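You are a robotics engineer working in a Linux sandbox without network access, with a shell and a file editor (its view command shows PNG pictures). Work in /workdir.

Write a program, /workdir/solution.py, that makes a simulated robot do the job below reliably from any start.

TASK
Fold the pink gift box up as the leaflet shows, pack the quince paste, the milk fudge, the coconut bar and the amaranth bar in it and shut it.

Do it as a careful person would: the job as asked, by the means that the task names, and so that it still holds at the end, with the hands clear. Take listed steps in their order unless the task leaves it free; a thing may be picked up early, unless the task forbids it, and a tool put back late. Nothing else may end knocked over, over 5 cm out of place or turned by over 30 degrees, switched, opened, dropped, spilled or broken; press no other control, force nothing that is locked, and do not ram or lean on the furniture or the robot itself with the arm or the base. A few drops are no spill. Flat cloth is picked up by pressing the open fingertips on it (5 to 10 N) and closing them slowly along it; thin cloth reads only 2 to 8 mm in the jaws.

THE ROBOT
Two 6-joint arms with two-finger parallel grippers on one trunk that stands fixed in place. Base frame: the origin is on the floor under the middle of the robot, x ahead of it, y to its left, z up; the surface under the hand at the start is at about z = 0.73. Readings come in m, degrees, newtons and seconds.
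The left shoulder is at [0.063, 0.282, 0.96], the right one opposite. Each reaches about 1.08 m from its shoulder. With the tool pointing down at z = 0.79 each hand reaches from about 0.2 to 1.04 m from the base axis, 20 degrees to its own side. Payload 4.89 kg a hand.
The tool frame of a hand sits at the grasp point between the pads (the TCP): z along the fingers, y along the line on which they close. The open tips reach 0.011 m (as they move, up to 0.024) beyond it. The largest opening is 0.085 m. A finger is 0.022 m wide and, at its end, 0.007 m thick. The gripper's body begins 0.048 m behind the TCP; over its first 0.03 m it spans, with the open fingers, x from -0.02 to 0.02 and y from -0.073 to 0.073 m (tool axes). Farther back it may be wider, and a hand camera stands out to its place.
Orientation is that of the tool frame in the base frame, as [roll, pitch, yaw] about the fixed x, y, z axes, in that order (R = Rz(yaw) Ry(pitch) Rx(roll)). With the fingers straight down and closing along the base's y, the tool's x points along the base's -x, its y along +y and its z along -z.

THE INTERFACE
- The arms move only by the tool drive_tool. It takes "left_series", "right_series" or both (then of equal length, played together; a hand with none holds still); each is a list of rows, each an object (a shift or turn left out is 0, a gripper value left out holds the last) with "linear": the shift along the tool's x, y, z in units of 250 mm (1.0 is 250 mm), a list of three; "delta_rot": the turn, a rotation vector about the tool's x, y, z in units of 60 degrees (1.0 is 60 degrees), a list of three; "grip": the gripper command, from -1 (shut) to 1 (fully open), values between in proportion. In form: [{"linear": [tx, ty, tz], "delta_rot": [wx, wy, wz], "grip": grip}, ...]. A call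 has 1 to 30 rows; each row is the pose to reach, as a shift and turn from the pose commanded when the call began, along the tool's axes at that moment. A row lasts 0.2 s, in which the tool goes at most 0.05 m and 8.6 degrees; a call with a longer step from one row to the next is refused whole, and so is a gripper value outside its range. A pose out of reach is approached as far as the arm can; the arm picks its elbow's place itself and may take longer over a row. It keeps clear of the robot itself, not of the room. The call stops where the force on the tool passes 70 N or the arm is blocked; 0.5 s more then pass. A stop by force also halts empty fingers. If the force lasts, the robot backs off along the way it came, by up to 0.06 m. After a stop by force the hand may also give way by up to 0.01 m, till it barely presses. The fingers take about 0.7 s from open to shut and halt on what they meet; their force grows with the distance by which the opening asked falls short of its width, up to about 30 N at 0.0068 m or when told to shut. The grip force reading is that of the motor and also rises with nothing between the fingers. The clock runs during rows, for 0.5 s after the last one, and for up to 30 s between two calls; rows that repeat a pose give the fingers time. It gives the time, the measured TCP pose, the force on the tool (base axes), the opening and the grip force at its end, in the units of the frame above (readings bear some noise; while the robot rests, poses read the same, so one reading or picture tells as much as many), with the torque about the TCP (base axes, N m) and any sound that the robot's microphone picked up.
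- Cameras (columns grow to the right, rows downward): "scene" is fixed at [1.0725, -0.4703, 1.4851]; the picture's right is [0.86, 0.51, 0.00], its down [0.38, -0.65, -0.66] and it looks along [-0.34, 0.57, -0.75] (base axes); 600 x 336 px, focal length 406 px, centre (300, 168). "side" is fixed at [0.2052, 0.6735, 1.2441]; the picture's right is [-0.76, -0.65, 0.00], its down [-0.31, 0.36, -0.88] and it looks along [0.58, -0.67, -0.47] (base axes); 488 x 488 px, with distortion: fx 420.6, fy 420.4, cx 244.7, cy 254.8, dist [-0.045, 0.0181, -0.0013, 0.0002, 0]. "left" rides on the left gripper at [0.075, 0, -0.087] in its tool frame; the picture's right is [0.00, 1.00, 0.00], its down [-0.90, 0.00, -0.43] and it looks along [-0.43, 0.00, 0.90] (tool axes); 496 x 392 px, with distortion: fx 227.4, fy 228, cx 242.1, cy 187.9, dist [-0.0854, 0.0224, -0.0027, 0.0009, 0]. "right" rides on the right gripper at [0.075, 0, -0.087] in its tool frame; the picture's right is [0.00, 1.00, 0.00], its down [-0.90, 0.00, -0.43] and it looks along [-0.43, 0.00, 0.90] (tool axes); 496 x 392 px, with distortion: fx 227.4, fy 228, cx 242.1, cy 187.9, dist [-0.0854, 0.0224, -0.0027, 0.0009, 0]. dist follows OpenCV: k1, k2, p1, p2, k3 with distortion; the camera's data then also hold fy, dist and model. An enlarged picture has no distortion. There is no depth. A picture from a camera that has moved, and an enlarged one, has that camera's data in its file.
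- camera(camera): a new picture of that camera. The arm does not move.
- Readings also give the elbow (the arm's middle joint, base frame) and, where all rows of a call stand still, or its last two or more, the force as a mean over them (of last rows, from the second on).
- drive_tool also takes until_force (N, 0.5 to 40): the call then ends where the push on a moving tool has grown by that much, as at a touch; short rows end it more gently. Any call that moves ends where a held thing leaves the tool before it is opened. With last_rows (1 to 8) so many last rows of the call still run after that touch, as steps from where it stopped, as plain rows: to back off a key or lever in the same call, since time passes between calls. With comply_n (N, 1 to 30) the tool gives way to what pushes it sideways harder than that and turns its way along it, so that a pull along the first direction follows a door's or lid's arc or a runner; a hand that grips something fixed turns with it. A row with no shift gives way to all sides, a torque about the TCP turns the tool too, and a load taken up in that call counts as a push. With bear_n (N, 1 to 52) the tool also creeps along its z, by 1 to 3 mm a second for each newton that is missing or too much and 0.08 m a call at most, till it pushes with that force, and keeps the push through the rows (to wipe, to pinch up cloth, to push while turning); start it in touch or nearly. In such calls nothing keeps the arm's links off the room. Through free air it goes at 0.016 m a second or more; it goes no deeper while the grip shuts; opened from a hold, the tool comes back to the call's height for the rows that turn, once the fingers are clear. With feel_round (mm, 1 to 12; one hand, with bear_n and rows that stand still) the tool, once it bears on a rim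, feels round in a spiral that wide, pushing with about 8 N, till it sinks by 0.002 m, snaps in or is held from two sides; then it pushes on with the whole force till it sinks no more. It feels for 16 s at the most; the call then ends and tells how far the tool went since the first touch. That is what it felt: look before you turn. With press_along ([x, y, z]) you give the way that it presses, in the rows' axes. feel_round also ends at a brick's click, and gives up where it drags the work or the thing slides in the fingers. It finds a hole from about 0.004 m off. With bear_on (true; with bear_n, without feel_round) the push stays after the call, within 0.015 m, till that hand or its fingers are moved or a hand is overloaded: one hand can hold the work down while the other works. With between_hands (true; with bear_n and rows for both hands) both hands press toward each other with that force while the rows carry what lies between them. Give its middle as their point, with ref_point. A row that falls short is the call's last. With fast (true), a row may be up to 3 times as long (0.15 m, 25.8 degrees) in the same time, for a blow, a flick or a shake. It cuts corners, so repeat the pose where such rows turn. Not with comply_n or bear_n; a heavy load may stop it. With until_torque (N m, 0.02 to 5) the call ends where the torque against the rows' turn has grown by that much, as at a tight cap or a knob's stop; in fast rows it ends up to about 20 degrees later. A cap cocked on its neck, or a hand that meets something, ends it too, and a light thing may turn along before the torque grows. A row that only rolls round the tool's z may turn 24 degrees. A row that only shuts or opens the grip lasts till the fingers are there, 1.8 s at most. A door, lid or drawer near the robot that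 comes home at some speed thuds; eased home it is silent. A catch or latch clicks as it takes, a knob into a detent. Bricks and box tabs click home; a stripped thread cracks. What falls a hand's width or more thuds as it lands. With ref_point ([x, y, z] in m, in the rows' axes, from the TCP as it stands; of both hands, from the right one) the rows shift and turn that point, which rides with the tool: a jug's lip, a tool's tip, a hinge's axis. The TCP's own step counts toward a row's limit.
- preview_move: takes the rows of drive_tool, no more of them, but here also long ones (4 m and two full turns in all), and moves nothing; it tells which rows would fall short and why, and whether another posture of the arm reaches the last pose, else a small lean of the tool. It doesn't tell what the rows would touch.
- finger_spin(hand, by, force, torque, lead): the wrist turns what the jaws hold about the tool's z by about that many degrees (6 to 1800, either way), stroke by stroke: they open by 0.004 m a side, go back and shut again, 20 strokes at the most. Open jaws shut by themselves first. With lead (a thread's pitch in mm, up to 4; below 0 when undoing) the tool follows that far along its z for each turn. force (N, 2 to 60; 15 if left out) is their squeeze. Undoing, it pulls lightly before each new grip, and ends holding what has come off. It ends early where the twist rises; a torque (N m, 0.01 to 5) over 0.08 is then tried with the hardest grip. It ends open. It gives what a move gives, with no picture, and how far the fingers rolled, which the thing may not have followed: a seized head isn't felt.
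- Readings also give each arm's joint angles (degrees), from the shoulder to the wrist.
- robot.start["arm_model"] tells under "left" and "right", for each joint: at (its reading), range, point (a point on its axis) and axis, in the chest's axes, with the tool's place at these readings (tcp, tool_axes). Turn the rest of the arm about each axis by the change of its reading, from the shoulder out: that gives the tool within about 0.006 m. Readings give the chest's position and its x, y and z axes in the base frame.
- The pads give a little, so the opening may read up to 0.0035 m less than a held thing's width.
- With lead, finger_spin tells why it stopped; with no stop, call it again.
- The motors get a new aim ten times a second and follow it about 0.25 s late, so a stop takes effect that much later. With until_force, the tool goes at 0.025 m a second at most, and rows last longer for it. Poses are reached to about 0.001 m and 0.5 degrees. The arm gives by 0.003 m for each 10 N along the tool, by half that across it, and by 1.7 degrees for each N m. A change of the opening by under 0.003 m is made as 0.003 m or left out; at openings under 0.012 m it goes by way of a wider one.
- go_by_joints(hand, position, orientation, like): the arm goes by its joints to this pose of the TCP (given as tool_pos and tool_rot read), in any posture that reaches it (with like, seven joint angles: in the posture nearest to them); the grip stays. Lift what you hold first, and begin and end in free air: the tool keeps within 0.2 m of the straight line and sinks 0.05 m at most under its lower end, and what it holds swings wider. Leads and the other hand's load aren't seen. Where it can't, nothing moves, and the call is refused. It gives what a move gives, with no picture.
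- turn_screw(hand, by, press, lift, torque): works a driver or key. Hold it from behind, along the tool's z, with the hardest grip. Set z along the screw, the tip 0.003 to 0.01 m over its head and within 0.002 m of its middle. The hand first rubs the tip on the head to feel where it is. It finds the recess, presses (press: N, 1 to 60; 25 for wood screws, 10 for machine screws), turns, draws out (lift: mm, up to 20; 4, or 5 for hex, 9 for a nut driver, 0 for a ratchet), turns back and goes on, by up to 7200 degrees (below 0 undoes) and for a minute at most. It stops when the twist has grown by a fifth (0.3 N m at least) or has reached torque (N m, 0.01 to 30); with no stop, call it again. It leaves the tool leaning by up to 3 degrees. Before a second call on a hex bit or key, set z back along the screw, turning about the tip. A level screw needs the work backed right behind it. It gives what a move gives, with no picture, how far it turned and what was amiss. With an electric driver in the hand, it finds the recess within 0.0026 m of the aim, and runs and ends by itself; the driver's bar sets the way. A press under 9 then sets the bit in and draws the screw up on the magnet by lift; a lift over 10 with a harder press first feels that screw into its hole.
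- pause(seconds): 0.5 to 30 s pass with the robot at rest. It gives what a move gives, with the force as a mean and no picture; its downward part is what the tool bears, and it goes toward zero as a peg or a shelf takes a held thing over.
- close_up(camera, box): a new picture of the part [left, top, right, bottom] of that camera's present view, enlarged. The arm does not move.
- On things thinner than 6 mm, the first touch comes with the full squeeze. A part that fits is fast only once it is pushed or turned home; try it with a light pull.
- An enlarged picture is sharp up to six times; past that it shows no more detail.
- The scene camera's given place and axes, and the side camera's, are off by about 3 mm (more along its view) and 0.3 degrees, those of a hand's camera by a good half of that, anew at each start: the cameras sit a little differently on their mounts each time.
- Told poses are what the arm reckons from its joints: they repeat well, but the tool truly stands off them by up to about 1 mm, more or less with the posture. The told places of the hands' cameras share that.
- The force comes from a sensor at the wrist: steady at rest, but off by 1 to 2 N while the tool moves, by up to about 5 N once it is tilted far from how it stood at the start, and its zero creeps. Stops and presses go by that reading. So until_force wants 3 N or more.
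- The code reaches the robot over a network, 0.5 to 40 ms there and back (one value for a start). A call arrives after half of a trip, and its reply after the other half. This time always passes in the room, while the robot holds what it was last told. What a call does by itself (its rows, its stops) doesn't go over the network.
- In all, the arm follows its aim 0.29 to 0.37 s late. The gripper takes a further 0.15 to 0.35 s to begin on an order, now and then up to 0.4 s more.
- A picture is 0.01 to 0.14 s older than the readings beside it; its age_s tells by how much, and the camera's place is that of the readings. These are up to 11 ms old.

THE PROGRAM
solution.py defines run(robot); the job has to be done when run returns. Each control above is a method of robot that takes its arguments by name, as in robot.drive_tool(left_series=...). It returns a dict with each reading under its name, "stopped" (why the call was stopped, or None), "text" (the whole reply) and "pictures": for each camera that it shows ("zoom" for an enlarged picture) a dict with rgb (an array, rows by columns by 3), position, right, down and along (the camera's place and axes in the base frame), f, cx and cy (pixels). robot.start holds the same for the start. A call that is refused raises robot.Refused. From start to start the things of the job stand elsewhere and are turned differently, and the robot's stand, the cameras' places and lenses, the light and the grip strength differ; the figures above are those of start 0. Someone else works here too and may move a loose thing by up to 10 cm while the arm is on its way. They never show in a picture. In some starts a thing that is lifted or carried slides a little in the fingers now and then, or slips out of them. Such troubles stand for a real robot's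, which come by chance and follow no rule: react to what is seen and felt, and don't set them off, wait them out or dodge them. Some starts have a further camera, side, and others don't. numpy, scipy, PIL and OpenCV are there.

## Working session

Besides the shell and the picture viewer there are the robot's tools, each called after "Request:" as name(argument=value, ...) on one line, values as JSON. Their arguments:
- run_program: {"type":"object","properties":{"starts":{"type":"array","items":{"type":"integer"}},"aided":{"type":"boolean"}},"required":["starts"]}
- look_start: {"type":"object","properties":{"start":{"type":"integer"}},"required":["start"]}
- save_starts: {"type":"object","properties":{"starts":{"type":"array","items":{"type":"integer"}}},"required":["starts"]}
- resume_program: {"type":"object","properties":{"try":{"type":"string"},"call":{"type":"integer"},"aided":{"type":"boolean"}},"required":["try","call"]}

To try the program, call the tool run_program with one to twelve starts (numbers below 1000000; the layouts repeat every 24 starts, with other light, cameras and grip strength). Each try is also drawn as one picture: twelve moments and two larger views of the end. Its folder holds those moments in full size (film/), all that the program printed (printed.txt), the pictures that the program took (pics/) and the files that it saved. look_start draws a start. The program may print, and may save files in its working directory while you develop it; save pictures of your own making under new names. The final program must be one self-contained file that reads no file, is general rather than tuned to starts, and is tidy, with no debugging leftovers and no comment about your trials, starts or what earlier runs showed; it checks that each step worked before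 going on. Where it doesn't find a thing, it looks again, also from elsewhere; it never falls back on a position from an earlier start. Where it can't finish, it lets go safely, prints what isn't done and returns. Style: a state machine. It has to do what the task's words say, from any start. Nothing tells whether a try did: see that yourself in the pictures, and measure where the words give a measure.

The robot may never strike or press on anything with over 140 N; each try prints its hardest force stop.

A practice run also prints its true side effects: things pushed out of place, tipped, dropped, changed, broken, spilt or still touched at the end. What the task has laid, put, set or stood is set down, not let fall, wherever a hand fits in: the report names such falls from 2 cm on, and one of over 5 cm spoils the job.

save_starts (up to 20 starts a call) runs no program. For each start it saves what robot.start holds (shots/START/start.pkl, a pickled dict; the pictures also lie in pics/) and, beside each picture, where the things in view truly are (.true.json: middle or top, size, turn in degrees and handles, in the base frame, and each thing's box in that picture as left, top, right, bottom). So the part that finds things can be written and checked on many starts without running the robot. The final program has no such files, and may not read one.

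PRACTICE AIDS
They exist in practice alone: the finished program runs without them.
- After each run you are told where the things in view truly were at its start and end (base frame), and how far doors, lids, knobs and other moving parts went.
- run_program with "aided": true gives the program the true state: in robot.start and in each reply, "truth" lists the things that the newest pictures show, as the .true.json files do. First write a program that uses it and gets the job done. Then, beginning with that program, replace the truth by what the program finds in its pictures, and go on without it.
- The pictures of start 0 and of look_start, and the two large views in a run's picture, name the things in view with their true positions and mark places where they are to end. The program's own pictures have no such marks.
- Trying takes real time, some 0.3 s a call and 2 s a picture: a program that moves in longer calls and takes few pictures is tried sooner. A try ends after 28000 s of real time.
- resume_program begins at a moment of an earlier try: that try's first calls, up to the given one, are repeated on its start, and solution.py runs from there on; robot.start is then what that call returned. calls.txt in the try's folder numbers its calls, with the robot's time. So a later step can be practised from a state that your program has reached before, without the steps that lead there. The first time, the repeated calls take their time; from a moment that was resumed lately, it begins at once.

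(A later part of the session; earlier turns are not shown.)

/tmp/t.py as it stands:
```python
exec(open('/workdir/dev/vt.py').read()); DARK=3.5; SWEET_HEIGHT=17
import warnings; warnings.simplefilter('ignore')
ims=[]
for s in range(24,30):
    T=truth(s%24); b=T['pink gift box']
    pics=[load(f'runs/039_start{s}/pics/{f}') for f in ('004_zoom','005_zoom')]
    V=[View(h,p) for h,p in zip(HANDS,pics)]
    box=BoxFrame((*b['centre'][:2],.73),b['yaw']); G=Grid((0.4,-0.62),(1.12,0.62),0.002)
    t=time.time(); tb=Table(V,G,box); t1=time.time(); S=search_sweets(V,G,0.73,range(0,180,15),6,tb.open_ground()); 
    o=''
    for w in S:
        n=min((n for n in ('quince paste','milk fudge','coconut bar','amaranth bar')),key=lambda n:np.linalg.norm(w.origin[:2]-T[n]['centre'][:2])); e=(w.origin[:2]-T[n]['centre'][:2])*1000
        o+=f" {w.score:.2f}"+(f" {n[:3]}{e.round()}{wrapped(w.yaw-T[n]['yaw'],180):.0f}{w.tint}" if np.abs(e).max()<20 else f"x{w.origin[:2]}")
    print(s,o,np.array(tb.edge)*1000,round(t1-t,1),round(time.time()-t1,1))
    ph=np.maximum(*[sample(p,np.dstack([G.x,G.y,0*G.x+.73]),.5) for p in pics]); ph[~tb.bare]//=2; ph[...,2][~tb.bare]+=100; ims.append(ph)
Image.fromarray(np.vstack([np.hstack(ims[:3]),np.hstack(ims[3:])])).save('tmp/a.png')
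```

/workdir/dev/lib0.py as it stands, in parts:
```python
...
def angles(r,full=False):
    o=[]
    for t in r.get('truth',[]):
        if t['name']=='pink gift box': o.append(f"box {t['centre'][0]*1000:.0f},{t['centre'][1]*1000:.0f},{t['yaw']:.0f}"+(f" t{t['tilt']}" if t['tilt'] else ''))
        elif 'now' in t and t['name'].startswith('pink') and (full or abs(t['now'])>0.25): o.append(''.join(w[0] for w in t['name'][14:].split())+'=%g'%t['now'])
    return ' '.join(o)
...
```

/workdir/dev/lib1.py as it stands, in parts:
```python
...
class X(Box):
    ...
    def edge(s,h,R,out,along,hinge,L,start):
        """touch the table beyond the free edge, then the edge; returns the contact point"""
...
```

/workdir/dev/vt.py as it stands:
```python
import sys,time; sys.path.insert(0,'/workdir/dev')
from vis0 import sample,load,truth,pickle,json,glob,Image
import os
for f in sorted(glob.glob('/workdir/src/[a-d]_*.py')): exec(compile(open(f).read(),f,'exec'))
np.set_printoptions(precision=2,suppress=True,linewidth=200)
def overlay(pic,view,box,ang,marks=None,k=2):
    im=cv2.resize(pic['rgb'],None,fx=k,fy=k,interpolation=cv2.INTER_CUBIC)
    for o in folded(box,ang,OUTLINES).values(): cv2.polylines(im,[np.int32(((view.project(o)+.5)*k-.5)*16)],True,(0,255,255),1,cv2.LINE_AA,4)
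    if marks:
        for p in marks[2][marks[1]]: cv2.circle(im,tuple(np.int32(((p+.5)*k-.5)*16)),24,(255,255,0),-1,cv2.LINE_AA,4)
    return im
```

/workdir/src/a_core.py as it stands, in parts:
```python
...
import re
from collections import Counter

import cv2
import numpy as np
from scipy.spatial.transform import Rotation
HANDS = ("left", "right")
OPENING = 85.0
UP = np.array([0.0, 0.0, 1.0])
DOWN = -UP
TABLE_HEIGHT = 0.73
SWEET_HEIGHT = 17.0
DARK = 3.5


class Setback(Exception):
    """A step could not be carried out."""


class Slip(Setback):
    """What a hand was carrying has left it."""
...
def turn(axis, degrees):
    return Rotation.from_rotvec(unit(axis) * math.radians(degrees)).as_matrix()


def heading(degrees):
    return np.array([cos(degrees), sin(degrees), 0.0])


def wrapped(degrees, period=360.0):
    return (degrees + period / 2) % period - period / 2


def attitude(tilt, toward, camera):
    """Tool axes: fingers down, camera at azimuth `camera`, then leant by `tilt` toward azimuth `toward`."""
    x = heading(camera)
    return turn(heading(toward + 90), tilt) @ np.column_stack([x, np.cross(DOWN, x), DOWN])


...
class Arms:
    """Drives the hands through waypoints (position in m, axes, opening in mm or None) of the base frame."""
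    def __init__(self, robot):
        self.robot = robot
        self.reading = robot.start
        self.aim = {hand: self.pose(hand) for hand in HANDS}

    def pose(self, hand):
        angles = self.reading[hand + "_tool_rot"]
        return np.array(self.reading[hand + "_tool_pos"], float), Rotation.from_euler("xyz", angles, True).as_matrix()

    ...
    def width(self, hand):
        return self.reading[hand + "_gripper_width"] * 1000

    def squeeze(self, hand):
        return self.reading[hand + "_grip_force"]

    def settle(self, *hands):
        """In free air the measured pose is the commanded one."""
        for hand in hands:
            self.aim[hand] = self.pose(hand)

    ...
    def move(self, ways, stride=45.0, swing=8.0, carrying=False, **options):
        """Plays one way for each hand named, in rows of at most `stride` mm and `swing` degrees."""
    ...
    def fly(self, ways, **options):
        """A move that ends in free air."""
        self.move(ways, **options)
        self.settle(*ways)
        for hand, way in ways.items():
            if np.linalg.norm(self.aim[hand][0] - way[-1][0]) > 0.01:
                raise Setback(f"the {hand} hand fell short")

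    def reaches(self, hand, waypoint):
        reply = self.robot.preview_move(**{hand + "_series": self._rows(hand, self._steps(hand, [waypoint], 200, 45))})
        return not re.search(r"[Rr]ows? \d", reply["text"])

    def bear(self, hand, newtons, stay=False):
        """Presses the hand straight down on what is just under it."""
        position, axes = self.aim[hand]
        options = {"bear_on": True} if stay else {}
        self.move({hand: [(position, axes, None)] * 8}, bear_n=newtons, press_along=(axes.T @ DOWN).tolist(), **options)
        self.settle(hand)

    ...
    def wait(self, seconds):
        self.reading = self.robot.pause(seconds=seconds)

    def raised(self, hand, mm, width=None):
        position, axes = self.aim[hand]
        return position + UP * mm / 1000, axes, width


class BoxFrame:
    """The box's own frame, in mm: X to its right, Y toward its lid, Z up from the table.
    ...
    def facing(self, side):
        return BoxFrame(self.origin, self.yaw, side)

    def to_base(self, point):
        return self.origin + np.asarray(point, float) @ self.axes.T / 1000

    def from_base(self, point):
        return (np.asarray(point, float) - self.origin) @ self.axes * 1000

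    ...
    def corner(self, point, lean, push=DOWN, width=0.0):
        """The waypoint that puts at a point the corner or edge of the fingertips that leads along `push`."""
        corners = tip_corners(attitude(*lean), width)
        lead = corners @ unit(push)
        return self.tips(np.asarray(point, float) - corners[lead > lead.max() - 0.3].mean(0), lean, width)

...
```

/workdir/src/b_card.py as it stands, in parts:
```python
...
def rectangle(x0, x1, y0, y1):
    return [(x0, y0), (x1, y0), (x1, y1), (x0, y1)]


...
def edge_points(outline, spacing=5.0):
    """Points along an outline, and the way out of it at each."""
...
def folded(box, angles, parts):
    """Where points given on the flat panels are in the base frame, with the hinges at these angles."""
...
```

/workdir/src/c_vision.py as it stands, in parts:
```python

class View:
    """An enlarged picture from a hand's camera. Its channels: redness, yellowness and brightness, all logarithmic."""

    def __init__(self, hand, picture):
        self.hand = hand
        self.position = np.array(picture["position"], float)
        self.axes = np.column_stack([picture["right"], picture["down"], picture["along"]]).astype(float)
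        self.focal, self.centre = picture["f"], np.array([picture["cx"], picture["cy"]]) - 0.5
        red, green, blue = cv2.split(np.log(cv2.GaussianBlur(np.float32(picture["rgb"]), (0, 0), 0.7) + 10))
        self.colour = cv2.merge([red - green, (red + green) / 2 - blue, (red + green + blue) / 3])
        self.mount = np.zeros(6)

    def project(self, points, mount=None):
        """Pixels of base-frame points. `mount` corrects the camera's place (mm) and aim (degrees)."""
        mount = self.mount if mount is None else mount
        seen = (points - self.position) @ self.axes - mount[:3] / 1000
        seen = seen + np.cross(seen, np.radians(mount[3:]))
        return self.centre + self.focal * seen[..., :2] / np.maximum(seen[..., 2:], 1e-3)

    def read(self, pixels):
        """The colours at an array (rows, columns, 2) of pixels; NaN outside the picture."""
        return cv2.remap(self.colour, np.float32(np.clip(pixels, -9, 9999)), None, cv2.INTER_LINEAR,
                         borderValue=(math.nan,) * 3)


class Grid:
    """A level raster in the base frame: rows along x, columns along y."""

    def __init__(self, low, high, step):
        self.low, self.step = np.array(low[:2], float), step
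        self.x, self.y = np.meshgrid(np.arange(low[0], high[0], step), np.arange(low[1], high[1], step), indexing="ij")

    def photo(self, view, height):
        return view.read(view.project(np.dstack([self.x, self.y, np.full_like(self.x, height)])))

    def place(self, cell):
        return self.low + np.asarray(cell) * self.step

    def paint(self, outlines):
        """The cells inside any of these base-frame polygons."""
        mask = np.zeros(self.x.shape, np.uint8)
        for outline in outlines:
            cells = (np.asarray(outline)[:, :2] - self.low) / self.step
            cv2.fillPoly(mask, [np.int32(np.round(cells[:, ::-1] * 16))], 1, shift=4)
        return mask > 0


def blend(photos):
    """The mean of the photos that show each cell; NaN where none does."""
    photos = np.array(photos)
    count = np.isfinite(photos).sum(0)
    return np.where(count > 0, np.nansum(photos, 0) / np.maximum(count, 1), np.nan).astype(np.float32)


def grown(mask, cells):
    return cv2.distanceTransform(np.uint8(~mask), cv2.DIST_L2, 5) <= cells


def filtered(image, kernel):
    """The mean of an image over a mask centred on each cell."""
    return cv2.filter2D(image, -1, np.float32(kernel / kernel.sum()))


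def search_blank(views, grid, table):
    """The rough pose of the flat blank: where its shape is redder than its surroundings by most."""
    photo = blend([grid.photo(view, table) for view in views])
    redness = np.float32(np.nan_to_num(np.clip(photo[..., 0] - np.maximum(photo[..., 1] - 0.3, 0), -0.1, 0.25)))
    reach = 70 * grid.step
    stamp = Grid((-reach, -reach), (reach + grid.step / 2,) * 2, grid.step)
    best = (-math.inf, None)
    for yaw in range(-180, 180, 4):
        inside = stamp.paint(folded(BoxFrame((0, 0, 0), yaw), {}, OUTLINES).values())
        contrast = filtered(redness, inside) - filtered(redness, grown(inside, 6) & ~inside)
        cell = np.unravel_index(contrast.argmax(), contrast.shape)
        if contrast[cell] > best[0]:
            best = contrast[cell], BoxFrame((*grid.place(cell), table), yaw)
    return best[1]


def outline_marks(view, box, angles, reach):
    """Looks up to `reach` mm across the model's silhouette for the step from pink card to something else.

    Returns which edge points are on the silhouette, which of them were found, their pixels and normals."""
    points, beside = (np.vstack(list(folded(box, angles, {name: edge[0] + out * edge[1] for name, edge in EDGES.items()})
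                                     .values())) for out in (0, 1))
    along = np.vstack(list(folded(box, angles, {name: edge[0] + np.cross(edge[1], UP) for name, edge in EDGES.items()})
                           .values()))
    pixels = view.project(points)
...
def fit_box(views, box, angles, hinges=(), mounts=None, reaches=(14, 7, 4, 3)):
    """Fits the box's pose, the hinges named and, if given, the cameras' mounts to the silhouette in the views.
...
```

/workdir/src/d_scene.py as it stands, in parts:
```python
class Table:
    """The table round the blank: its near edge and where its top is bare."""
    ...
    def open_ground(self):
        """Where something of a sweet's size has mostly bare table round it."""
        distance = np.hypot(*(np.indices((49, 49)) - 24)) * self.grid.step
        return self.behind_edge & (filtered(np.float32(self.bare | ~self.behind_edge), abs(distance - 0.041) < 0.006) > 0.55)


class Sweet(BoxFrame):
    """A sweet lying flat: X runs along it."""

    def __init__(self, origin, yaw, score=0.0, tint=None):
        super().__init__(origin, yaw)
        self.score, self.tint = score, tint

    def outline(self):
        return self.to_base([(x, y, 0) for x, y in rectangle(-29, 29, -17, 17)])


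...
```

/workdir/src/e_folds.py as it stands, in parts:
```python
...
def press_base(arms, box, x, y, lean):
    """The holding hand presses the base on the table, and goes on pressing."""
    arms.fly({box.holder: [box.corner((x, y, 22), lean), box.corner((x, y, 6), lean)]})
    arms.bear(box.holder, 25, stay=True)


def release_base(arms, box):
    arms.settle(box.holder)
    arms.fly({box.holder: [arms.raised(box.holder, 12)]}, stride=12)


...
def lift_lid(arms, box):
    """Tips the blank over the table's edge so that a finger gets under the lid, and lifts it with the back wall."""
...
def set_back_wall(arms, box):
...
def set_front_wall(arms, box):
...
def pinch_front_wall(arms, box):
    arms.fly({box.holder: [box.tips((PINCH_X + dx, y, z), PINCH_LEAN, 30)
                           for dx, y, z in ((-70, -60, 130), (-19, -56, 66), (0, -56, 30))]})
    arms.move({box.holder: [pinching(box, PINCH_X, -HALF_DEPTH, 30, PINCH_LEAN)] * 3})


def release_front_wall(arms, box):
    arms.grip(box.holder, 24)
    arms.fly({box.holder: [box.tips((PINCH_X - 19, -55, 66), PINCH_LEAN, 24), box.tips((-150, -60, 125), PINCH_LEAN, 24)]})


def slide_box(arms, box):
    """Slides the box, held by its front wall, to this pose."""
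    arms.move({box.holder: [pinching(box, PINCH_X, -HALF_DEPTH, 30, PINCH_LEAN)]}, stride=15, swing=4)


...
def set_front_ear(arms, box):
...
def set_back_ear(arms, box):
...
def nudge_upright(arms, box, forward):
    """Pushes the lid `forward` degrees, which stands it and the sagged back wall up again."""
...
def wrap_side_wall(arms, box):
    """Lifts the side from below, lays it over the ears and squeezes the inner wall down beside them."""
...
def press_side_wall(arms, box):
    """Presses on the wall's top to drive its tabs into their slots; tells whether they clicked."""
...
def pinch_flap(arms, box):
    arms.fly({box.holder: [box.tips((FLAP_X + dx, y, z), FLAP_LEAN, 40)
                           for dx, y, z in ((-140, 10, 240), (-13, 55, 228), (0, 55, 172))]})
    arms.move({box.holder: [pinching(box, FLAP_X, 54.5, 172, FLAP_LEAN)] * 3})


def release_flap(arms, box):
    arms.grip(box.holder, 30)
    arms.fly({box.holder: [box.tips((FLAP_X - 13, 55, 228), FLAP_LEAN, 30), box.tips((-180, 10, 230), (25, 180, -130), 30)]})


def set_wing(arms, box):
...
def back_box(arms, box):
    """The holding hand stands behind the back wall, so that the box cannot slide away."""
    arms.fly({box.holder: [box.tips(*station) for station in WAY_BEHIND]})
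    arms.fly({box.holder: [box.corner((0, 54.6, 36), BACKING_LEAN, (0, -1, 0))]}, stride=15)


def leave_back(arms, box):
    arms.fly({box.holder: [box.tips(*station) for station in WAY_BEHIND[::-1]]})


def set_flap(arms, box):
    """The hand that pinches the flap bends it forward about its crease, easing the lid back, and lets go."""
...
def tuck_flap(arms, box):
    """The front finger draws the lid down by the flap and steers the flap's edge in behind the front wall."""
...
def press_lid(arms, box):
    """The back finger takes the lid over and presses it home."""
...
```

```bash
cd /workdir; python3 - <<'E'
p='src/a_core.py'; s=open(p).read()
old=s[s.index('    def reaches(self'):s.index('    def bear(self')]
s=s.replace(old,'''    def stretch(self, hand, waypoint):
        """How far (m) a waypoint takes the wrist from the shoulder."""
        return np.linalg.norm(waypoint[0] - 0.24 * waypoint[1][..., 2] - self.shoulders[hand], axis=-1)

''')
s=s.replace('''        self.aim = {hand: self.pose(hand) for hand in HANDS}
''','''        self.aim = {hand: self.pose(hand) for hand in HANDS}
        self.shoulders = {hand: np.add(self.reading["chest position"], self.reading["arm_model"][hand]["point"][0])
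                          for hand in HANDS}
''')
s=s.replace("from collections import Counter\n","from collections import Counter\nfrom enum import Enum, auto\nfrom itertools import permutations\n")
s=s.replace("SWEET_HEIGHT = 17.0\nDARK = 3.5\n","ARM_REACH = 0.905\n")
s=s.replace('''    def to_base(self, point):''','''    def mirror(self):
        return self.facing(-self.side)

    def to_base(self, point):''')
open(p,'w').write(s)

p='src/c_vision.py'; s=open(p).read()
s=s.replace('''

class View:''','''

DARK = 3.5


class View:''',1)
s=s.replace('''class Grid:
''','''class Eyes:
    """Takes pictures with the hands' cameras, enlarged round what matters."""

    def __init__(self, arms):
        self.arms = arms
        self.mounts = {hand: np.zeros(6) for hand in HANDS}
        self.whole = {hand: (View(hand, arms.robot.camera(camera=hand)["pictures"][hand]), *arms.pose(hand)) for hand in HANDS}

    def look(self, points, *hands):
        self.arms.wait(0.5)
        views = []
        for hand in hands:
            whole, first, first_axes = self.whole[hand]
            position, axes = self.arms.pose(hand)
            pixels = whole.project(first + (points - position) @ axes @ first_axes.T)
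            frame = np.clip([pixels.min(0) - 12, pixels.max(0) + 12], 0, whole.colour.shape[1::-1])
            reply = self.arms.robot.close_up(camera=hand, box=np.int32(frame).ravel().tolist())
            views.append(View(hand, reply["pictures"]["zoom"], self.mounts[hand]))
        return views


class Grid:
''')
s=s.replace("def __init__(self, hand, picture):\n        self.hand = hand\n","def __init__(self, hand, picture, mount=np.zeros(6)):\n        self.hand, self.mount = hand, mount\n").replace("        self.mount = np.zeros(6)\n","")
s=s.replace('''        return mask > 0

''','''        return mask > 0

    def gauge(self, mask):
        """A function that tells how near (mm) a set of base-frame points comes to these cells."""
        distance = np.minimum(cv2.distanceTransform(np.uint8(~mask), cv2.DIST_L2, 5), 999) * self.step * 1000

        def nearest(points):
            cells = np.clip(np.int32(np.round((points[..., :2] - self.low) / self.step)), 0, np.array(mask.shape) - 1)
            return distance[cells[..., 0], cells[..., 1]].min(-1)

        return nearest

''',1)
old=s[s.index('def search_blank'):s.index('def outline_marks')]
s=s.replace(old,'''def silhouette(view, box, angles):
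    """The panels' outlines as the camera sees them against the table."""
    return [view.position + (outline - view.position) * ((view.position[2] - box.origin[2])
                                                         / np.maximum(view.position[2] - outline[:, 2:], 0.02))
            for outline in folded(box, angles, OUTLINES).values()]


def search_box(views, grid, guess, angles, yaws):
    """The box's rough pose: where its shape is redder than its surroundings by most."""
    photo = blend([grid.photo(view, guess.origin[2]) for view in views])
    redness = np.float32(np.nan_to_num(np.clip(photo[..., 0] - np.maximum(photo[..., 1] - 0.3, 0), -0.1, 0.25)))
    reach = 70 * grid.step
    stamp = Grid(guess.origin - reach, guess.origin + reach + grid.step / 2, grid.step)
    best = (-math.inf, None)
    for yaw in yaws:
        inside = stamp.paint(silhouette(views[0], BoxFrame(guess.origin, yaw), angles))
        contrast = filtered(redness, inside) - filtered(redness, grown(inside, 6) & ~inside)
        cell = np.unravel_index(contrast.argmax(), contrast.shape)
        if contrast[cell] > best[0]:
            best = contrast[cell], BoxFrame((*grid.place(cell), guess.origin[2]), yaw)
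    return best[1]


''')
open(p,'w').write(s)

p='src/d_scene.py'; s=open(p).read()
old=s[s.index('class Sweet('):]
new='''SWEET_LENGTH, SWEET_WIDTH, SWEET_HEIGHT = 58.0, 34.0, 17.0
# How much redder and yellower each sweet's ends are than its paper band, in the order of packing.
TINTS = {"quince paste": (0.68, 0.36), "milk fudge": (0.30, 0.42), "coconut bar": (0.21, 0.99), "amaranth bar": (0.12, 0.32)}
SWEET_EDGE = edge_points(rectangle(-29, 29, -17, 17))[0]


class Sweet(BoxFrame):
    """A sweet lying flat: X runs along it."""

    def __init__(self, origin, yaw, score=0.0, tint=None):
        super().__init__(origin, yaw)
        self.score, self.tint = score, tint

    def outline(self):
        return self.to_base(SWEET_EDGE)


def search_sweets(views, grid, yaws, count, allowed=True, near=None):
    """The best matches for a pale band between two warm-coloured ends.

    From close to a place `near`, the sides show as well and make a sweet look broader."""
    photo = np.full((*grid.x.shape, 3), np.nan, np.float32)
    nearest = np.full(grid.x.shape, np.inf)
    for view in views:
        part = grid.photo(view, TABLE_HEIGHT + SWEET_HEIGHT / 2000)
        distance = np.hypot(grid.x - view.position[0], grid.y - view.position[1]) + ~(part[..., 2] > DARK)
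        better = np.isfinite(part[..., 0]) & (distance < nearest)
        photo[better], nearest[better] = part[better], distance[better]
    seen = np.isfinite(nearest) & allowed
    redness, yellowness, brightness = cv2.split(np.nan_to_num(photo))
    warmth = yellowness + 0.15 * redness
    sight = UP if near is None else views[0].position - near
    reach = round(0.052 / grid.step)
    cells = np.dstack(np.indices((2 * reach + 1,) * 2) - reach) * grid.step * 1000
    scores = []
    for yaw in yaws:
        along, across = (cells @ heading(yaw + quarter)[:2] for quarter in (0, 90))
        long, wide = (size / 2 + abs(sight @ heading(yaw + quarter)) / sight[2] * SWEET_HEIGHT / 2
                      for size, quarter in ((SWEET_LENGTH, 0), (SWEET_WIDTH, 90)))

        def share(value, low, high):
            return np.clip(np.minimum(value - low, high - value) / (grid.step * 1000) + 0.5, 0, 1)

        band = share(along, -12, 12) * share(across, -wide, wide)
        pale, dull = filtered(brightness - warmth, band), filtered(warmth, band)
        cues = []
        for way in (1, -1):
            end = share(way * along, 12, long) * share(across, -wide, wide)
            beyond = share(way * along, 12, long + 7) * share(across, -wide - 7, wide + 7) - end
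            flank = share(along, -12, 12) * share(way * across, wide, wide + 7)
            warm = filtered(warmth, end)
            cues += [warm - dull, warm - filtered(warmth, beyond), pale - filtered(brightness - warmth, end),
                     filtered(brightness, band) - filtered(brightness, flank) + 0.1]
        scores.append(np.prod(np.maximum(cues, 0), 0) ** (1 / len(cues)))
    score, angle = np.max(scores, 0) * seen, np.argmax(scores, 0)
    sweets = []
    for _ in range(count):
        cell = np.unravel_index(score.argmax(), score.shape)
        sweet = Sweet((*grid.place(cell), TABLE_HEIGHT), yaws[angle[cell]], score[cell])
        if sweet.score < 0.25:
            break
        ends, band = (grid.paint(sweet.to_base([(x, y, 0) for x, y in rectangle(*span, -12, 12)]) for span in spans)
                      for spans in (((16, 25), (-25, -16)), ((-9, 9),)))
        sweet.tint = (np.nanmedian(photo[ends], 0) - np.nanmedian(photo[band], 0))[:2]
        score[grown(grid.paint([sweet.outline()]), 0.015 / grid.step)] = 0
        sweets.append(sweet)
    return sweets


def confirm_sweet(view, sweet):
    """The exact pose of a sweet that lies about where it is thought to; None if it does not."""
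    grid = Grid(sweet.origin - 0.07, sweet.origin + 0.07, 0.001)
    close = np.hypot(grid.x - sweet.origin[0], grid.y - sweet.origin[1]) < 0.016
    found = search_sweets([view], grid, sweet.yaw + np.arange(-15, 16, 3), 1, close, sweet.origin)
    return found[0] if found else None


def named(sweets, names):
    """Gives each name the sweet whose tint suits it."""
    order = min(permutations(sweets), key=lambda order: sum(np.sum((sweet.tint - TINTS[name]) ** 2)
                                                            for name, sweet in zip(names, order)))
    return dict(zip(names, order))
'''
open(p,'w').write(s.replace(old,new))
E
cat > src/f_moves.py <<'E'


# The blank is folded with its front wall over the table's near edge, where a finger can get under the card.
OVERHANG_Y, INLAND_Y = 21, 64
BLANK_MIDDLE = np.array([0.0, 45.0, 0.0])
DRAG_LEAN = (14, -40, -40)
# Round the box the hands come low in these rectangles; a sweet behind it would be awkward to fetch.
HAND_ZONES = ((-232, 232, -60, 122), (55, 220, 212, 270), (-160, 160, 0, 420))
FINGER_ROOM = 12
BACK_ROW, FRONT_ROW, SLOT_X = 24.5, -16.5, 35


def footprint(frame, *bounds):
    return frame.to_base(edge_points(rectangle(*bounds))[0])


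def choose_site(table):
    """The place on the near edge that has most room either side, as the hand nearer to it sees it."""
    room = table.grid.gauge(table.behind_edge & ~table.bare)
    yaw = -90 - math.degrees(math.atan(table.edge[0]))
    sites = [BoxFrame((np.polyval(table.edge, y) + OVERHANG_Y / 1000, y, TABLE_HEIGHT), yaw, 1 if y < 0.025 else -1)
             for y in np.arange(-0.15, 0.151, 0.005)]
    return max(sites, key=lambda site: min(room(footprint(site, -285, 285, 0, 215)), 50) - abs(site.origin[1]))


def drag_plan(box, site):
    """The poses through which the blank is dragged. Large turns are made where it lies well on the table."""
    angle = wrapped(site.yaw - box.yaw)
    count = max(1, math.ceil(abs(angle) / 50))
    poses = [box]
    for stage in range(1, count):
        yaw = box.yaw + angle * stage / count
        poses.append(BoxFrame(site.to_base((0, 135, 0)) - turn(UP, yaw) @ BLANK_MIDDLE / 1000, yaw))
    return poses + [site.facing(1)]


def between(first, last, share):
    """The blank's pose part of the way through a drag."""
    yaw = first.yaw + wrapped(last.yaw - first.yaw) * share
    middle = first.to_base(BLANK_MIDDLE) * (1 - share) + last.to_base(BLANK_MIDDLE) * share
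    return BoxFrame(middle - turn(UP, yaw) @ BLANK_MIDDLE / 1000, yaw)


def swept_outlines(poses):
    return [outline for first, last in zip(poses, poses[1:]) for share in np.linspace(0, 1, 15)
            for outline in folded(between(first, last, share), {}, OUTLINES).values()]


def hover_over_blank(arms, first, last, height):
    pair = BoxFrame(first.to_base(BLANK_MIDDLE), -90 - wrapped(last.yaw - first.yaw) / 2)
    arms.fly({frame.worker: [frame.corner((80, 0, height), DRAG_LEAN)] for frame in (pair, pair.mirror())})


def drag_blank(arms, first, last):
    """Both hands press on the blank, either side of its middle, and slide it from one pose to the other."""
    hover_over_blank(arms, first, last, 6)
    down = (attitude(*DRAG_LEAN).T @ DOWN).tolist()
    arms.move({hand: [(*arms.aim[hand], None)] * 8 for hand in HANDS}, bear_n=12, press_along=down)
    arms.settle(*HANDS)
    poses = [between(first, last, share) for share in np.linspace(0, 1, 17)[1:]]
    arms.move({hand: [(pose.to_base(first.from_base(position)), pose.axes @ first.axes.T @ axes, None) for pose in poses]
               for hand, (position, axes) in arms.aim.items()}, bear_n=12, press_along=down)
    arms.settle(*HANDS)
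    arms.move({hand: [arms.raised(hand, 10)] for hand in HANDS}, stride=5)
    arms.fly({hand: [arms.raised(hand, 60)] for hand in HANDS})


class Grip(BoxFrame):
    """A way to take a sweet, by its ends or across. The jaws close along X; the hand leans toward its camera, at -Y."""

    def __init__(self, origin, yaw, hand, span, tilt):
        super().__init__(origin, yaw)
        self.hand, self.span, self.tilt = hand, span, tilt

    def at(self, height, width=None):
        """The waypoint with the jaws this far open, or holding the sweet."""
        return *self.tips((0, 0, height + 8), (self.tilt, -90, -90), width or self.span)[:2], width

    def open_at(self, height):
        return self.at(height, self.span + 2 * FINGER_ROOM)

    def moved(self, origin, yaw):
        return Grip(origin, yaw, self.hand, self.span, self.tilt)

    def fingers(self):
        return footprint(self, -self.span / 2 - FINGER_ROOM - 8, self.span / 2 + FINGER_ROOM + 8, -16, 13)

    def knuckles(self):
        return footprint(self, -73, 73, -90, 20)


def grip_on(sweet, hand, tilt, across=False):
    yaw = wrapped(sweet.yaw + 90 * across + 90, 180) - 90
    return Grip(sweet.origin, yaw, hand, SWEET_WIDTH if across else SWEET_LENGTH, tilt)


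def close_on_sweet(arms, grip):
    """Takes the sweet gently; tells whether it is between the pads."""
    arms.fly({grip.hand: [grip.open_at(0)]}, stride=16)
    for give in (3, 6):
        arms.move({grip.hand: [(*grip.at(0)[:2], grip.span - give)]})
        if arms.squeeze(grip.hand) > 2:
            break
    return holds_sweet(arms, grip)


def holds_sweet(arms, grip):
    return arms.squeeze(grip.hand) > 0.7 and arms.width(grip.hand) > grip.span - 8


def carry(arms, grip, way, **options):
    arms.fly({grip.hand: way}, carrying=True, **options)
    if not holds_sweet(arms, grip):
        raise Slip("the sweet has left the fingers")


def set_aside(arms, grip, goal):
    carry(arms, grip, [grip.at(28), goal.at(28)])
    carry(arms, grip, [goal.at(0.5)], stride=14)
    arms.move({grip.hand: [goal.open_at(0.5)]})
    arms.fly({grip.hand: [goal.open_at(90)]})


def set_in_box(arms, grip, box, row):
    """Carries the sweet to the box's side X > 0 and sets it down, rolled a little to keep the knuckles off the wall."""
    def over(x, y, z, roll=0):
        position, axes, _ = box.tips((x, y, z), (grip.tilt, -90, -90), SWEET_LENGTH)
        tips, rolled = box.to_base((x, y, z)), turn(box.axes[:, 1], -roll * box.side)
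        return tips + rolled @ (position - tips), rolled @ axes, None

    way = math.copysign(1, box.from_base(grip.origin)[0])
    carry(arms, grip, [grip.at(30), over(way * 220, -10, 45), over(way * 160, -15, 80),
                       over(SLOT_X, row - 15, 82, 6), over(SLOT_X, row, 50, 11)])
    carry(arms, grip, [over(SLOT_X, row, 15.8, 11)], stride=14)
    arms.grip(grip.hand, SWEET_LENGTH + 5)
    arms.fly({grip.hand: [over(28, row - 5, 60, 11), box.tips((SLOT_X, -5, 125), (6, -90, -90), SWEET_LENGTH + 5)]})
E
cat > src/g_job.py <<'E'


class State(Enum):
    SURVEY = auto()
    PARK = auto()
    DRAG = auto()
    BACK_WALL = auto()
    FRONT_WALL = auto()
    EARS = auto()
    SIDE_WALLS = auto()
    SLIDE = auto()
    PACK = auto()
    WINGS = auto()
    FLAP = auto()
    LID = auto()
    DONE = auto()


VANTAGES = ((0.68, 0.2, 1.2), (0.62, 0.32, 1.17), (0.74, 0.16, 1.14))
AREA = np.array([(0.44, -0.6, TABLE_HEIGHT), (1.12, 0.6, TABLE_HEIGHT)])
LOOK_FROM = ((190, 10, 180), (33, 0, -90))


class Job:
    """One method for each state: it does its step, checks the result and names the next state."""

    def __init__(self, robot):
        self.arms = Arms(robot)
        self.eyes = Eyes(self.arms)
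        self.grid = Grid(*AREA, 0.002)
        self.box = self.table = self.site = None
        self.angles = {}
        self.sweets, self.packed = {}, {}
        self.tries = Counter()

    # Looking

    def views_from_above(self, attempt):
        x, y, z = VANTAGES[attempt % len(VANTAGES)]
        self.arms.fly({hand: [(np.array([x, way * y, z]), attitude(0, 0, 180), OPENING)] for hand, way in zip(HANDS, (1, -1))})
        views = []
        for hand, way in zip(HANDS, (1, -1)):
            corners = [(x, way * side, TABLE_HEIGHT) for x, side in ((0.47, 0.55), (0.47, -0.1), (1.12, 0.6), (1.12, -0.1))]
            views += self.eyes.look(np.array(corners), hand)
        return views

    def box_points(self, box, angles):
        return np.vstack(list(folded(box, angles, OUTLINES).values()))

    def inspect_blank(self, views):
        """Looks at the blank closely from two sides with each hand, which also shows how the cameras sit."""
        x, y, _ = self.box.to_base(BLANK_MIDDLE)
        for ahead, camera in ((0.03, 180), (0.0, 90)):
            self.arms.fly({hand: [(np.array([min(x + ahead, 0.76), y + way * 0.12, TABLE_HEIGHT + 0.19]),
                                   attitude(0, 0, way * camera), OPENING)] for hand, way in zip(HANDS, (1, -1))})
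            views = views + self.eyes.look(self.box_points(self.box, {}), *HANDS)
        self.box, _, agreement = fit_box(views, self.box, {}, mounts=self.eyes.mounts)
        return agreement

    def find_sweets(self, views):
        names = [name for name in TINTS if name not in self.packed]
        allowed = self.table.open_ground()
        if self.angles:
            allowed &= ~self.grid.paint(outline for view in views for outline in silhouette(view, self.box, self.angles))
        found = search_sweets(views, self.grid, range(0, 180, 15), len(names), allowed)
        if len(found) == len(names):
            self.sweets = named(found, names)
        return len(found) == len(names)

    def examine(self, frame, expected):
        """The working hand looks at the box and measures its pose and the hinges that are expected to have moved."""
        self.angles.update(expected)
        self.arms.fly({frame.worker: [frame.tips(*LOOK_FROM)]})
        views = self.eyes.look(self.box_points(self.box, self.angles), frame.worker)
        return fit_box(views, self.box, self.angles, tuple(expected))

    # Planning

    def frame(self, way=1):
        return self.box.facing(way * self.site.side)

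    def nearest_hand(self, sweet):
        return self.site.worker if self.site.from_base(sweet.origin)[0] > 0 else self.site.holder

    def busy_ground(self):
        outlines = [footprint(self.site, *zone) for zone in HAND_ZONES]
        if not self.angles:
            outlines += swept_outlines(drag_plan(self.box, self.site))
        return self.grid.gauge(self.grid.paint(outlines))

    def neighbours(self, name):
        return self.grid.gauge(self.grid.paint(sweet.outline() for other, sweet in self.sweets.items() if other != name))

    def handy(self, name):
        """Whether a sweet can be taken by its ends where it lies."""
        sweet = self.sweets[name]
        grip = grip_on(sweet, self.nearest_hand(sweet), 20)
        return self.neighbours(name)(grip.fingers()) > 3 and all(
            self.arms.stretch(grip.hand, grip_on(sweet, grip.hand, tilt).at(100)) < ARM_REACH for tilt in (6, 20))

    def parking_grip(self, name):
        sweet, neighbours = self.sweets[name], self.neighbours(name)
        things = self.grid.gauge(self.table.behind_edge & ~self.table.bare)
        grips = [grip_on(sweet, hand, tilt, across) for hand in HANDS for tilt in (6, 18, 30) for across in (False, True)]
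        grips = [grip for grip in grips if self.arms.stretch(grip.hand, grip.at(100)) < ARM_REACH]
        if not grips:
            raise Setback(f"the {name} is out of reach")
        return max(grips, key=lambda grip: 4 * min(neighbours(grip.fingers()), 8) + min(things(grip.knuckles()), 10) / 2
                   - grip.tilt / 6 + 20 * (grip.hand == self.nearest_hand(sweet)))

    def parking_place(self, name, grip):
        """The grip's pose at the roomiest place that is out of the work's way and easy to reach."""
        busy, neighbours = self.busy_ground(), self.neighbours(name)
        brink, things = (self.grid.gauge(~self.table.bare & where) for where in (True, self.table.behind_edge))
        spots = np.dstack([self.grid.x, self.grid.y, np.full_like(self.grid.x, TABLE_HEIGHT)])[::3, ::3][self.table.bare[::3, ::3]]
        spots = spots[self.site.from_base(spots)[:, 0] * self.site.from_base(grip.origin)[0] > 0]
        choices = []
        for yaw in (-175, -90, -5):
            if abs(yaw - grip.yaw) > 135:
                continue
            goal = grip.moved((0, 0, 0), yaw)
            sweet = Sweet((0, 0, 0), yaw + 90 * (grip.span < SWEET_LENGTH))
            again = grip_on(sweet, grip.hand, 6)
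            body, fingers, knuckles = (spots[:, None] + points[::2] for points in (
                sweet.outline(), np.vstack([goal.fingers(), again.fingers()]), np.vstack([goal.knuckles(), again.knuckles()])))
            stretch = np.max([self.arms.stretch(grip.hand, (spots + pose[0], pose[1])) for pose in (goal.at(100), again.at(100))], 0)
            room = np.min([busy(body) - 14, brink(body) - 6, neighbours(fingers) - 8, neighbours(body) - 26,
                           (ARM_REACH - 0.015 - stretch) * 1000], 0)
            score = (np.minimum(room, 12) * 4 + np.minimum(things(knuckles), 20) / 2
                     - np.linalg.norm(spots - grip.origin, axis=1) * 40)
            choices.append((score.max(), room[score.argmax()], yaw, tuple(spots[score.argmax()])))
        _, room, yaw, spot = max(choices)
        if room < 0:
            raise Setback(f"there is no room to set the {name} aside")
        return grip.moved(spot, yaw)

    # Handling the sweets

    def pick_up(self, name, grip):
        """Closes in on a sweet, looking on the way, and takes it. Returns the grip as made, or None if the sweet is gone."""
        self.arms.fly({grip.hand: [self.arms.raised(grip.hand, 0), grip.open_at(130)]})
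        for height in (100, 40):
            self.arms.fly({grip.hand: [grip.open_at(height)]})
            sweet = self.sweets[name]
            found = confirm_sweet(*self.eyes.look(footprint(sweet, -55, 55, -45, 45), grip.hand), sweet)
            if not found:
                self.arms.fly({grip.hand: [grip.open_at(130)]})
                return None
            self.sweets[name] = found
            grip = grip.moved(found.origin, grip.yaw + found.yaw - sweet.yaw)
        self.arms.fly({grip.hand: [grip.open_at(30)]})
        if close_on_sweet(self.arms, grip):
            return grip
        self.arms.fly({grip.hand: [grip.open_at(0), grip.open_at(130)]})
        return None

    def stand_by(self, *frames):
        self.arms.fly({frame.worker: [frame.tips((290, 0, 170), (0, 0, -90), OPENING)] for frame in frames})

    # The states

    def survey(self):
        self.tries["survey"] += 1
        views = self.views_from_above(self.tries["lost"])
        guess = BoxFrame((0.75, 0, TABLE_HEIGHT), 0)
        rough = search_box(views, Grid(*AREA, 0.004), guess, {}, range(-180, 180, 4))
        self.box, _, agreement = fit_box(views, rough, {})
        print("agreement", agreement)
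        if self.table is None or self.off_site() < 2:
            print("inspect", self.inspect_blank(views), self.eyes.mounts)
        if self.table is None:
            self.table = Table(views, self.grid, self.box)
        if not self.find_sweets(views):
            self.tries["lost"] += 1
            if self.tries["lost"] > 3:
                raise Setback("lost")
            return State.SURVEY
        if self.site is None:
            self.table.bare |= grown(self.grid.paint(sweet.outline() for sweet in self.sweets.values()), 9) & self.table.behind_edge
            self.site = choose_site(self.table)
        if self.misplaced():
            return State.PARK
        return State.DRAG if self.off_site() > 1 else State.BACK_WALL

    def off_site(self):
        """How far the blank is from its folding site, in units of what is tolerable."""
        x, y, _ = self.site.from_base(self.box.origin)
        return max(abs(x) / 8, abs(y) / 3, abs(wrapped(self.box.yaw - self.site.yaw)) / 1.2)

    def misplaced(self):
        """The sweets that lie in the work's way or cannot be taken well."""
        busy = self.busy_ground()
        return [name for name, sweet in self.sweets.items() if busy(sweet.outline()) < 8 or not self.handy(name)]

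    def park(self):
        names = self.misplaced()
        name = max(names, key=lambda name: min(self.neighbours(name)(self.parking_grip(name).fingers()), 8))
        grip = self.parking_grip(name)
        self.parking_place(name, grip)
        self.stand_by(self.site, self.site.mirror())
        grip = self.pick_up(name, grip)
        if grip:
            set_aside(self.arms, grip, self.parking_place(name, grip))
        return State.SURVEY

    def drag(self):
        first, last = drag_plan(self.box, self.site)[:2]
        hover_over_blank(self.arms, first, last, 70)
        views = self.eyes.look(self.box_points(self.box, {}), *HANDS)
        seen, _, agreement = fit_box(views, self.box, {})
        print("hover", agreement, self.box.from_base(seen.origin), seen.yaw - self.box.yaw)
        if agreement > 0.4 and np.linalg.norm(seen.origin - first.origin) < 0.008:
            drag_blank(self.arms, seen, last)
        return State.SURVEY

    def hinge(self, frame, *parts):
        return [f"{frame.worker} {part}" for part in parts]

    def back_wall(self):
        box = self.frame()
        self.stand_by(box, box.mirror())
        lift_lid(self.arms, box)
        set_back_wall(self.arms, box)
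        self.examine(box, {"back wall": 86, "lid": 0})
        return State.FRONT_WALL

    def front_wall(self):
        box = self.frame()
        release_base(self.arms, box)
        press_base(self.arms, box, -40, 2, (25, 180, -90))
        set_front_wall(self.arms, box)
        self.examine(box, {"front wall": 86})
        pinch_front_wall(self.arms, box.mirror())
        release_base(self.arms, box)
        self.arms.fly({box.holder: [box.tips((-90, 0, 110), (25, 180, -90))]})
        self.angles["front wall"] = 90
        return State.EARS

    def ears(self):
        for box in (self.frame(-1), self.frame()):
            self.examine(box, {})
            set_front_ear(self.arms, box)
            set_back_ear(self.arms, box)
            self.examine(box, dict.fromkeys(self.hinge(box, "front ear", "back ear"), 90))
            if box.side != self.site.side:
                pinch_front_wall(self.arms, box.mirror())
                release_front_wall(self.arms, box)
        return State.SIDE_WALLS

    def side_walls(self):
        nudge_upright(self.arms, self.frame(), 18)
        for box in (self.frame(), self.frame(-1)):
            self.examine(box, {"back wall": 86, "lid": 0})
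            print("thickness", wrap_side_wall(self.arms, box))
            print("clicked", press_side_wall(self.arms, box))
            self.examine(box, dict.fromkeys(self.hinge(box, "outer wall", "wall top", "inner wall"), 90))
            if box.side == self.site.side:
                pinch_front_wall(self.arms, box.mirror())
                release_front_wall(self.arms, box)
        return State.SLIDE

    def slide(self):
        self.box = BoxFrame(self.box.to_base((0, INLAND_Y - OVERHANG_Y, 0)), self.box.yaw)
        slide_box(self.arms, self.frame(-1))
        release_front_wall(self.arms, self.frame(-1))
        self.examine(self.frame(), {"lid": 0})
        self.stand_by(self.site, self.site.mirror())
        return State.PACK

    def pack(self):
        name = next(name for name in TINTS if name not in self.packed)
        hand = self.nearest_hand(self.sweets[name])
        own = 1 if hand == "right" else -1
        side, row = next(slot for slot in ((own, BACK_ROW), (own, FRONT_ROW), (-own, BACK_ROW), (-own, FRONT_ROW))
                         if slot not in self.packed.values())
        grip = self.pick_up(name, grip_on(self.sweets[name], hand, 20 if row > 0 else 6))
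        if not grip:
            self.find_sweets(self.views_from_above(0))
            self.stand_by(self.site, self.site.mirror())
            return State.PACK
        box = self.box.facing(side)
        set_in_box(self.arms, grip, box, row)
        slot = Sweet(box.to_base((SLOT_X, row, 0)), box.yaw)
        found = confirm_sweet(*self.eyes.look(footprint(box, -85, 85, -55, 55), hand), slot)
        print("packed", name, found and (box.from_base(found.origin), found.yaw, found.score))
        self.packed[name] = side, row
        del self.sweets[name]
        self.stand_by(self.box.facing(own))
        return State.PACK if self.sweets else State.WINGS

    def wings(self):
        self.examine(self.frame(), {"lid": 0})
        for box in (self.frame(-1), self.frame()):
            pinch_flap(self.arms, box)
            set_wing(self.arms, box)
            self.examine(box, dict.fromkeys(self.hinge(box, "wing"), 84))
            if box.side != self.site.side:
                release_flap(self.arms, box)
        return State.FLAP

    def flap(self):
        back_box(self.arms, self.frame(-1))
        set_flap(self.arms, self.frame())
        self.examine(self.frame(-1), {"flap": 58, "lid": 0})
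        return State.LID

    def lid(self):
        box = self.frame(-1)
        tuck_flap(self.arms, box)
        leave_back(self.arms, box)
        press_lid(self.arms, box)
        self.examine(box, {"flap": 89, "lid": 90})
        return State.DONE

    def work(self, state=State.SURVEY):
        while state is not State.DONE:
            state = getattr(self, state.name.lower())()


def run(robot):
    Job(robot).work()
E
cat > dev/wrap.py <<'E'


# ---------------------------------------------------------------- development only
import json, pickle, base64, zlib, traceback, time as _time
np.set_printoptions(suppress=True,linewidth=250,precision=2)
LOG=[]; REC=[]
def print(*a):
    LOG.append(' '.join(('%.2f'%x if isinstance(x,(float,np.floating)) else str(x)) for x in a).replace('np.float64','').replace('np.float32',''))
    open('log.txt','w').write('\n'.join(LOG)+'\n')
def tangles(tr):
    o=[]
    for t in tr:
        if t['name']=='pink gift box': o.insert(0,f"box {t['centre'][0]*1000:.0f},{t['centre'][1]*1000:.0f},{t['yaw']:.0f}"+(f" t{t['tilt']}" if t['tilt'] else ''))
        elif 'now' in t and t['name'].startswith('pink') and abs(t['now'])>0.9: o.append(''.join(w[0] for w in t['name'][14:].split())+'=%.0f'%t['now'])
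    return ' '.join(sorted(o))
class Spy:
    def __init__(s,r,start): s.r=r; s.start=start; s.n=0; s.T={}; s.t=0; s.truth=[]; s.pic=0
    def __getattr__(s,name):
        def call(**k):
            s.n+=1; r=getattr(s.r,name)(**k); s.t=r.get('time',s.t)
            if r.get('pictures'):
                s.truth=r.get('truth',[]); s.pic=s.n
                for t in s.truth: s.T[t['name']]=t
            extra=[l for l in r['text'].split('\n') if l.strip() and not l.startswith(('left_','right_','chest','time','stopped','stops so')) and 'joints allow' not in l] if name=='drive_tool' else []
            if r.get('stopped') or extra:
                fr=[f.name for f in traceback.extract_stack() if f.name not in('move','fly','grip','call','run','work','<module>','wrapper') and f.filename==traceback.extract_stack()[-1].filename]
                print(f'   ! {s.n}','/'.join(fr[-2:]),r.get('stopped') or '',*extra)
            return r
        return call
def pose_of(b): return None if b is None else ([float(v) for v in b.origin],float(b.yaw),int(b.side))
def dump(job):
    d={}
    for k,v in job.__dict__.items():
        if k in('arms','eyes','grid'): continue
        if isinstance(v,BoxFrame): v=('BF',pose_of(v))
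        elif isinstance(v,Table): v=('TB',{a:b for a,b in v.__dict__.items() if a!='grid'})
        elif k=='sweets': v=('SW',{n:(w.origin,w.yaw,w.score,w.tint) for n,w in v.items()})
        elif isinstance(v,State): v=('ST',v.name)
        d[k]=v
    d['_mounts']=job.eyes.mounts; d['_aim']=job.arms.aim
    return d
def restore(job,d):
    for h in HANDS: job.eyes.mounts[h][:]=d['_mounts'][h]
    job.arms.aim=d['_aim']
    for k,v in d.items():
        if k[0]=='_': continue
        if isinstance(v,tuple) and v and isinstance(v[0],str):
            if v[0]=='BF': v=BoxFrame(*v[1])
            elif v[0]=='TB': t=Table.__new__(Table); t.__dict__.update(v[1]); t.grid=job.grid; v=t
            elif v[0]=='SW': v={n:Sweet(*w) for n,w in v[1].items()}
            elif v[0]=='ST': v=State[v[1]]
        setattr(job,k,v)
def run(robot):
    start=dict(robot.start); R=globals().get('RESUME'); state=State.SURVEY
    if R: R=pickle.loads(zlib.decompress(base64.b64decode(R))); start['arm_model']=R['_model']
    spy=Spy(robot,start); spy.n=R['_n'] if R else 0
    job=Job(spy)
    if R: restore(job,R); state=State[R['_state']]
    look=job.eyes.look
    def logged_look(points,*hands):
        views=[]
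        for h in hands:
            views+=look(points,h)
            REC.append(dict(n=spy.n,hand=h,by=[f.name for f in traceback.extract_stack()][-3:-1],truth=spy.truth,box=pose_of(job.box),angles=dict(job.angles),mount=job.eyes.mounts[h].tolist(),
              sweets={n:pose_of(w) for n,w in job.sweets.items()},arms={g:[np.array(v).tolist() for v in job.arms.pose(g)]+[job.arms.width(g)] for g in HANDS},position=views[-1].position.tolist()))
        json.dump(REC,open('looks.json','w'),default=float)
        return views
    job.eyes.look=logged_look
    examine=job.examine
    def logged_examine(*a,**k):
        r=examine(*a,**k); b,ang=(r[0],r[1]) if isinstance(r,tuple) else (job.box,job.angles)
        print(f'   exam {spy.n}',f'{b.origin[0]*1000:.1f},{b.origin[1]*1000:.1f},{b.yaw:.1f}',' '.join(''.join(w[0] for w in n.split())+'=%.0f'%ang[n] for n in a[1]),r[2] if isinstance(r,tuple) else r,'| T',tangles(spy.truth)); return r
    job.examine=logged_examine
    pick=job.pick_up
    def logged_pick(name,grip):
        g=pick(name,grip); t=spy.T.get(name)
        print(f'   pick {spy.n}',name,grip.hand,grip.span,grip.tilt,g and (g.origin[:2]*1000,round(g.yaw)),f'w={job.arms.width(grip.hand):.1f} F={job.arms.squeeze(grip.hand)}','| T',t and (t['centre'],t['yaw']),g and t and g.from_base(t['centre'])); return g
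    job.pick_up=logged_pick
    STOP=globals().get('STOP_AT')
    for st in State:
        if st.name.lower() not in vars(Job): continue
        def wrapper(st=st,f=getattr(job,st.name.lower())):
            if st.name==STOP: raise KeyboardInterrupt
            d=dump(job); d.update(_n=spy.n,_state=st.name,_model=start['arm_model']); open(f'state_{spy.n}.b64','wb').write(base64.b64encode(zlib.compress(pickle.dumps(d))))
            print(f'[{spy.t:.0f}s #{spy.n}] {st.name}',(f'box {job.box.origin[0]*1000:.1f},{job.box.origin[1]*1000:.1f},{job.box.yaw:.1f}' if job.box else ''),'| T',tangles(spy.T.values())[:20])
            r=f()
            if st is State.SURVEY and job.site: print('   site',job.site.origin[:2]*1000,job.site.yaw,job.site.side,' '.join(f"{n[:3]}{(w.origin[:2]*1000).round()}{w.score:.2f}"+(f"e{np.linalg.norm(w.origin[:2]-spy.T[n]['centre'][:2])*1000:.0f}" if n in spy.T else '') for n,w in job.sweets.items()))
            return r
        setattr(job,st.name.lower(),wrapper)
    try: job.work(state)
    except KeyboardInterrupt: print('stopped on purpose')
    except Exception: print(traceback.format_exc()[-900:])
    print(f'[{spy.t:.0f}s #{spy.n}] end')
E
cat > dev/b.sh <<'E'
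#!/bin/bash
# b.sh [STOP_AT] [state file]
cd /workdir; cat src/[a-g]_*.py dev/wrap.py > solution.py
[ -n "$1" ] && [ "$1" != - ] && echo "STOP_AT='$1'" >> solution.py
[ -n "$2" ] && echo "RESUME='$(cat $2)'" >> solution.py
python3 -m py_compile solution.py && echo built; python3 -m pyflakes solution.py 2>/dev/null | head; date
E
dev/b.sh BACK_WALL
sed -i 's/search_sweets(V,G,0.73,range(0,180,15),6,tb.open_ground())/search_sweets(V,G,range(0,180,15),6,tb.open_ground())/' /tmp/t.py; python3 /tmp/t.py
```

```text
built
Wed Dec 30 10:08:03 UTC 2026
24  0.88 coc[0. 6.]-4[0.22 1.  ] 0.61 mil[-2.  6.]2[0.32 0.45] 0.57 qui[0. 0.]-2[0.67 0.34] 0.42 ama[ 2. -3.]-2[0.12 0.31] [  2. 617.] 0.3 1.5
25  0.88 coc[4. 1.]-5[0.22 1.03] 0.56 qui[0. 2.]0[0.62 0.32] 0.54 mil[7. 2.]2[0.3  0.41] 0.41 ama[ 7. -1.]2[0.11 0.31] [ -8. 619.] 0.3 1.4
26  0.94 coc[0. 5.]3[0.24 1.08] 0.58 mil[2. 5.]0[0.31 0.42] 0.55 qui[2. 1.]-3[0.6  0.32] 0.45 ama[3. 0.]5[0.13 0.33] [  4. 569.] 0.3 1.5
27  0.85 coc[1. 1.]-5[0.22 0.97] 0.72 qui[0. 1.]-6[0.78 0.48] 0.50 mil[3. 0.]-1[0.3 0.4] 0.50 ama[1. 1.]1[0.12 0.34] [  0. 525.] 0.3 1.5
28  0.89 coc[1. 2.]1[0.22 1.02] 0.60 qui[1. 1.]-5[0.7  0.38] 0.57 mil[4. 4.]-7[0.31 0.44] 0.39 ama[ 3. -1.]3[0.12 0.3 ] [  0. 619.] 0.3 1.5
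29  0.85 coc[ 1. -1.]-6[0.21 0.98] 0.62 qui[1. 2.]-4[0.73 0.38] 0.51 mil[ 3. -2.]1[0.29 0.37] 0.48 ama[1. 1.]-7[0.12 0.35] [  0. 619.] 0.3 1.4
```

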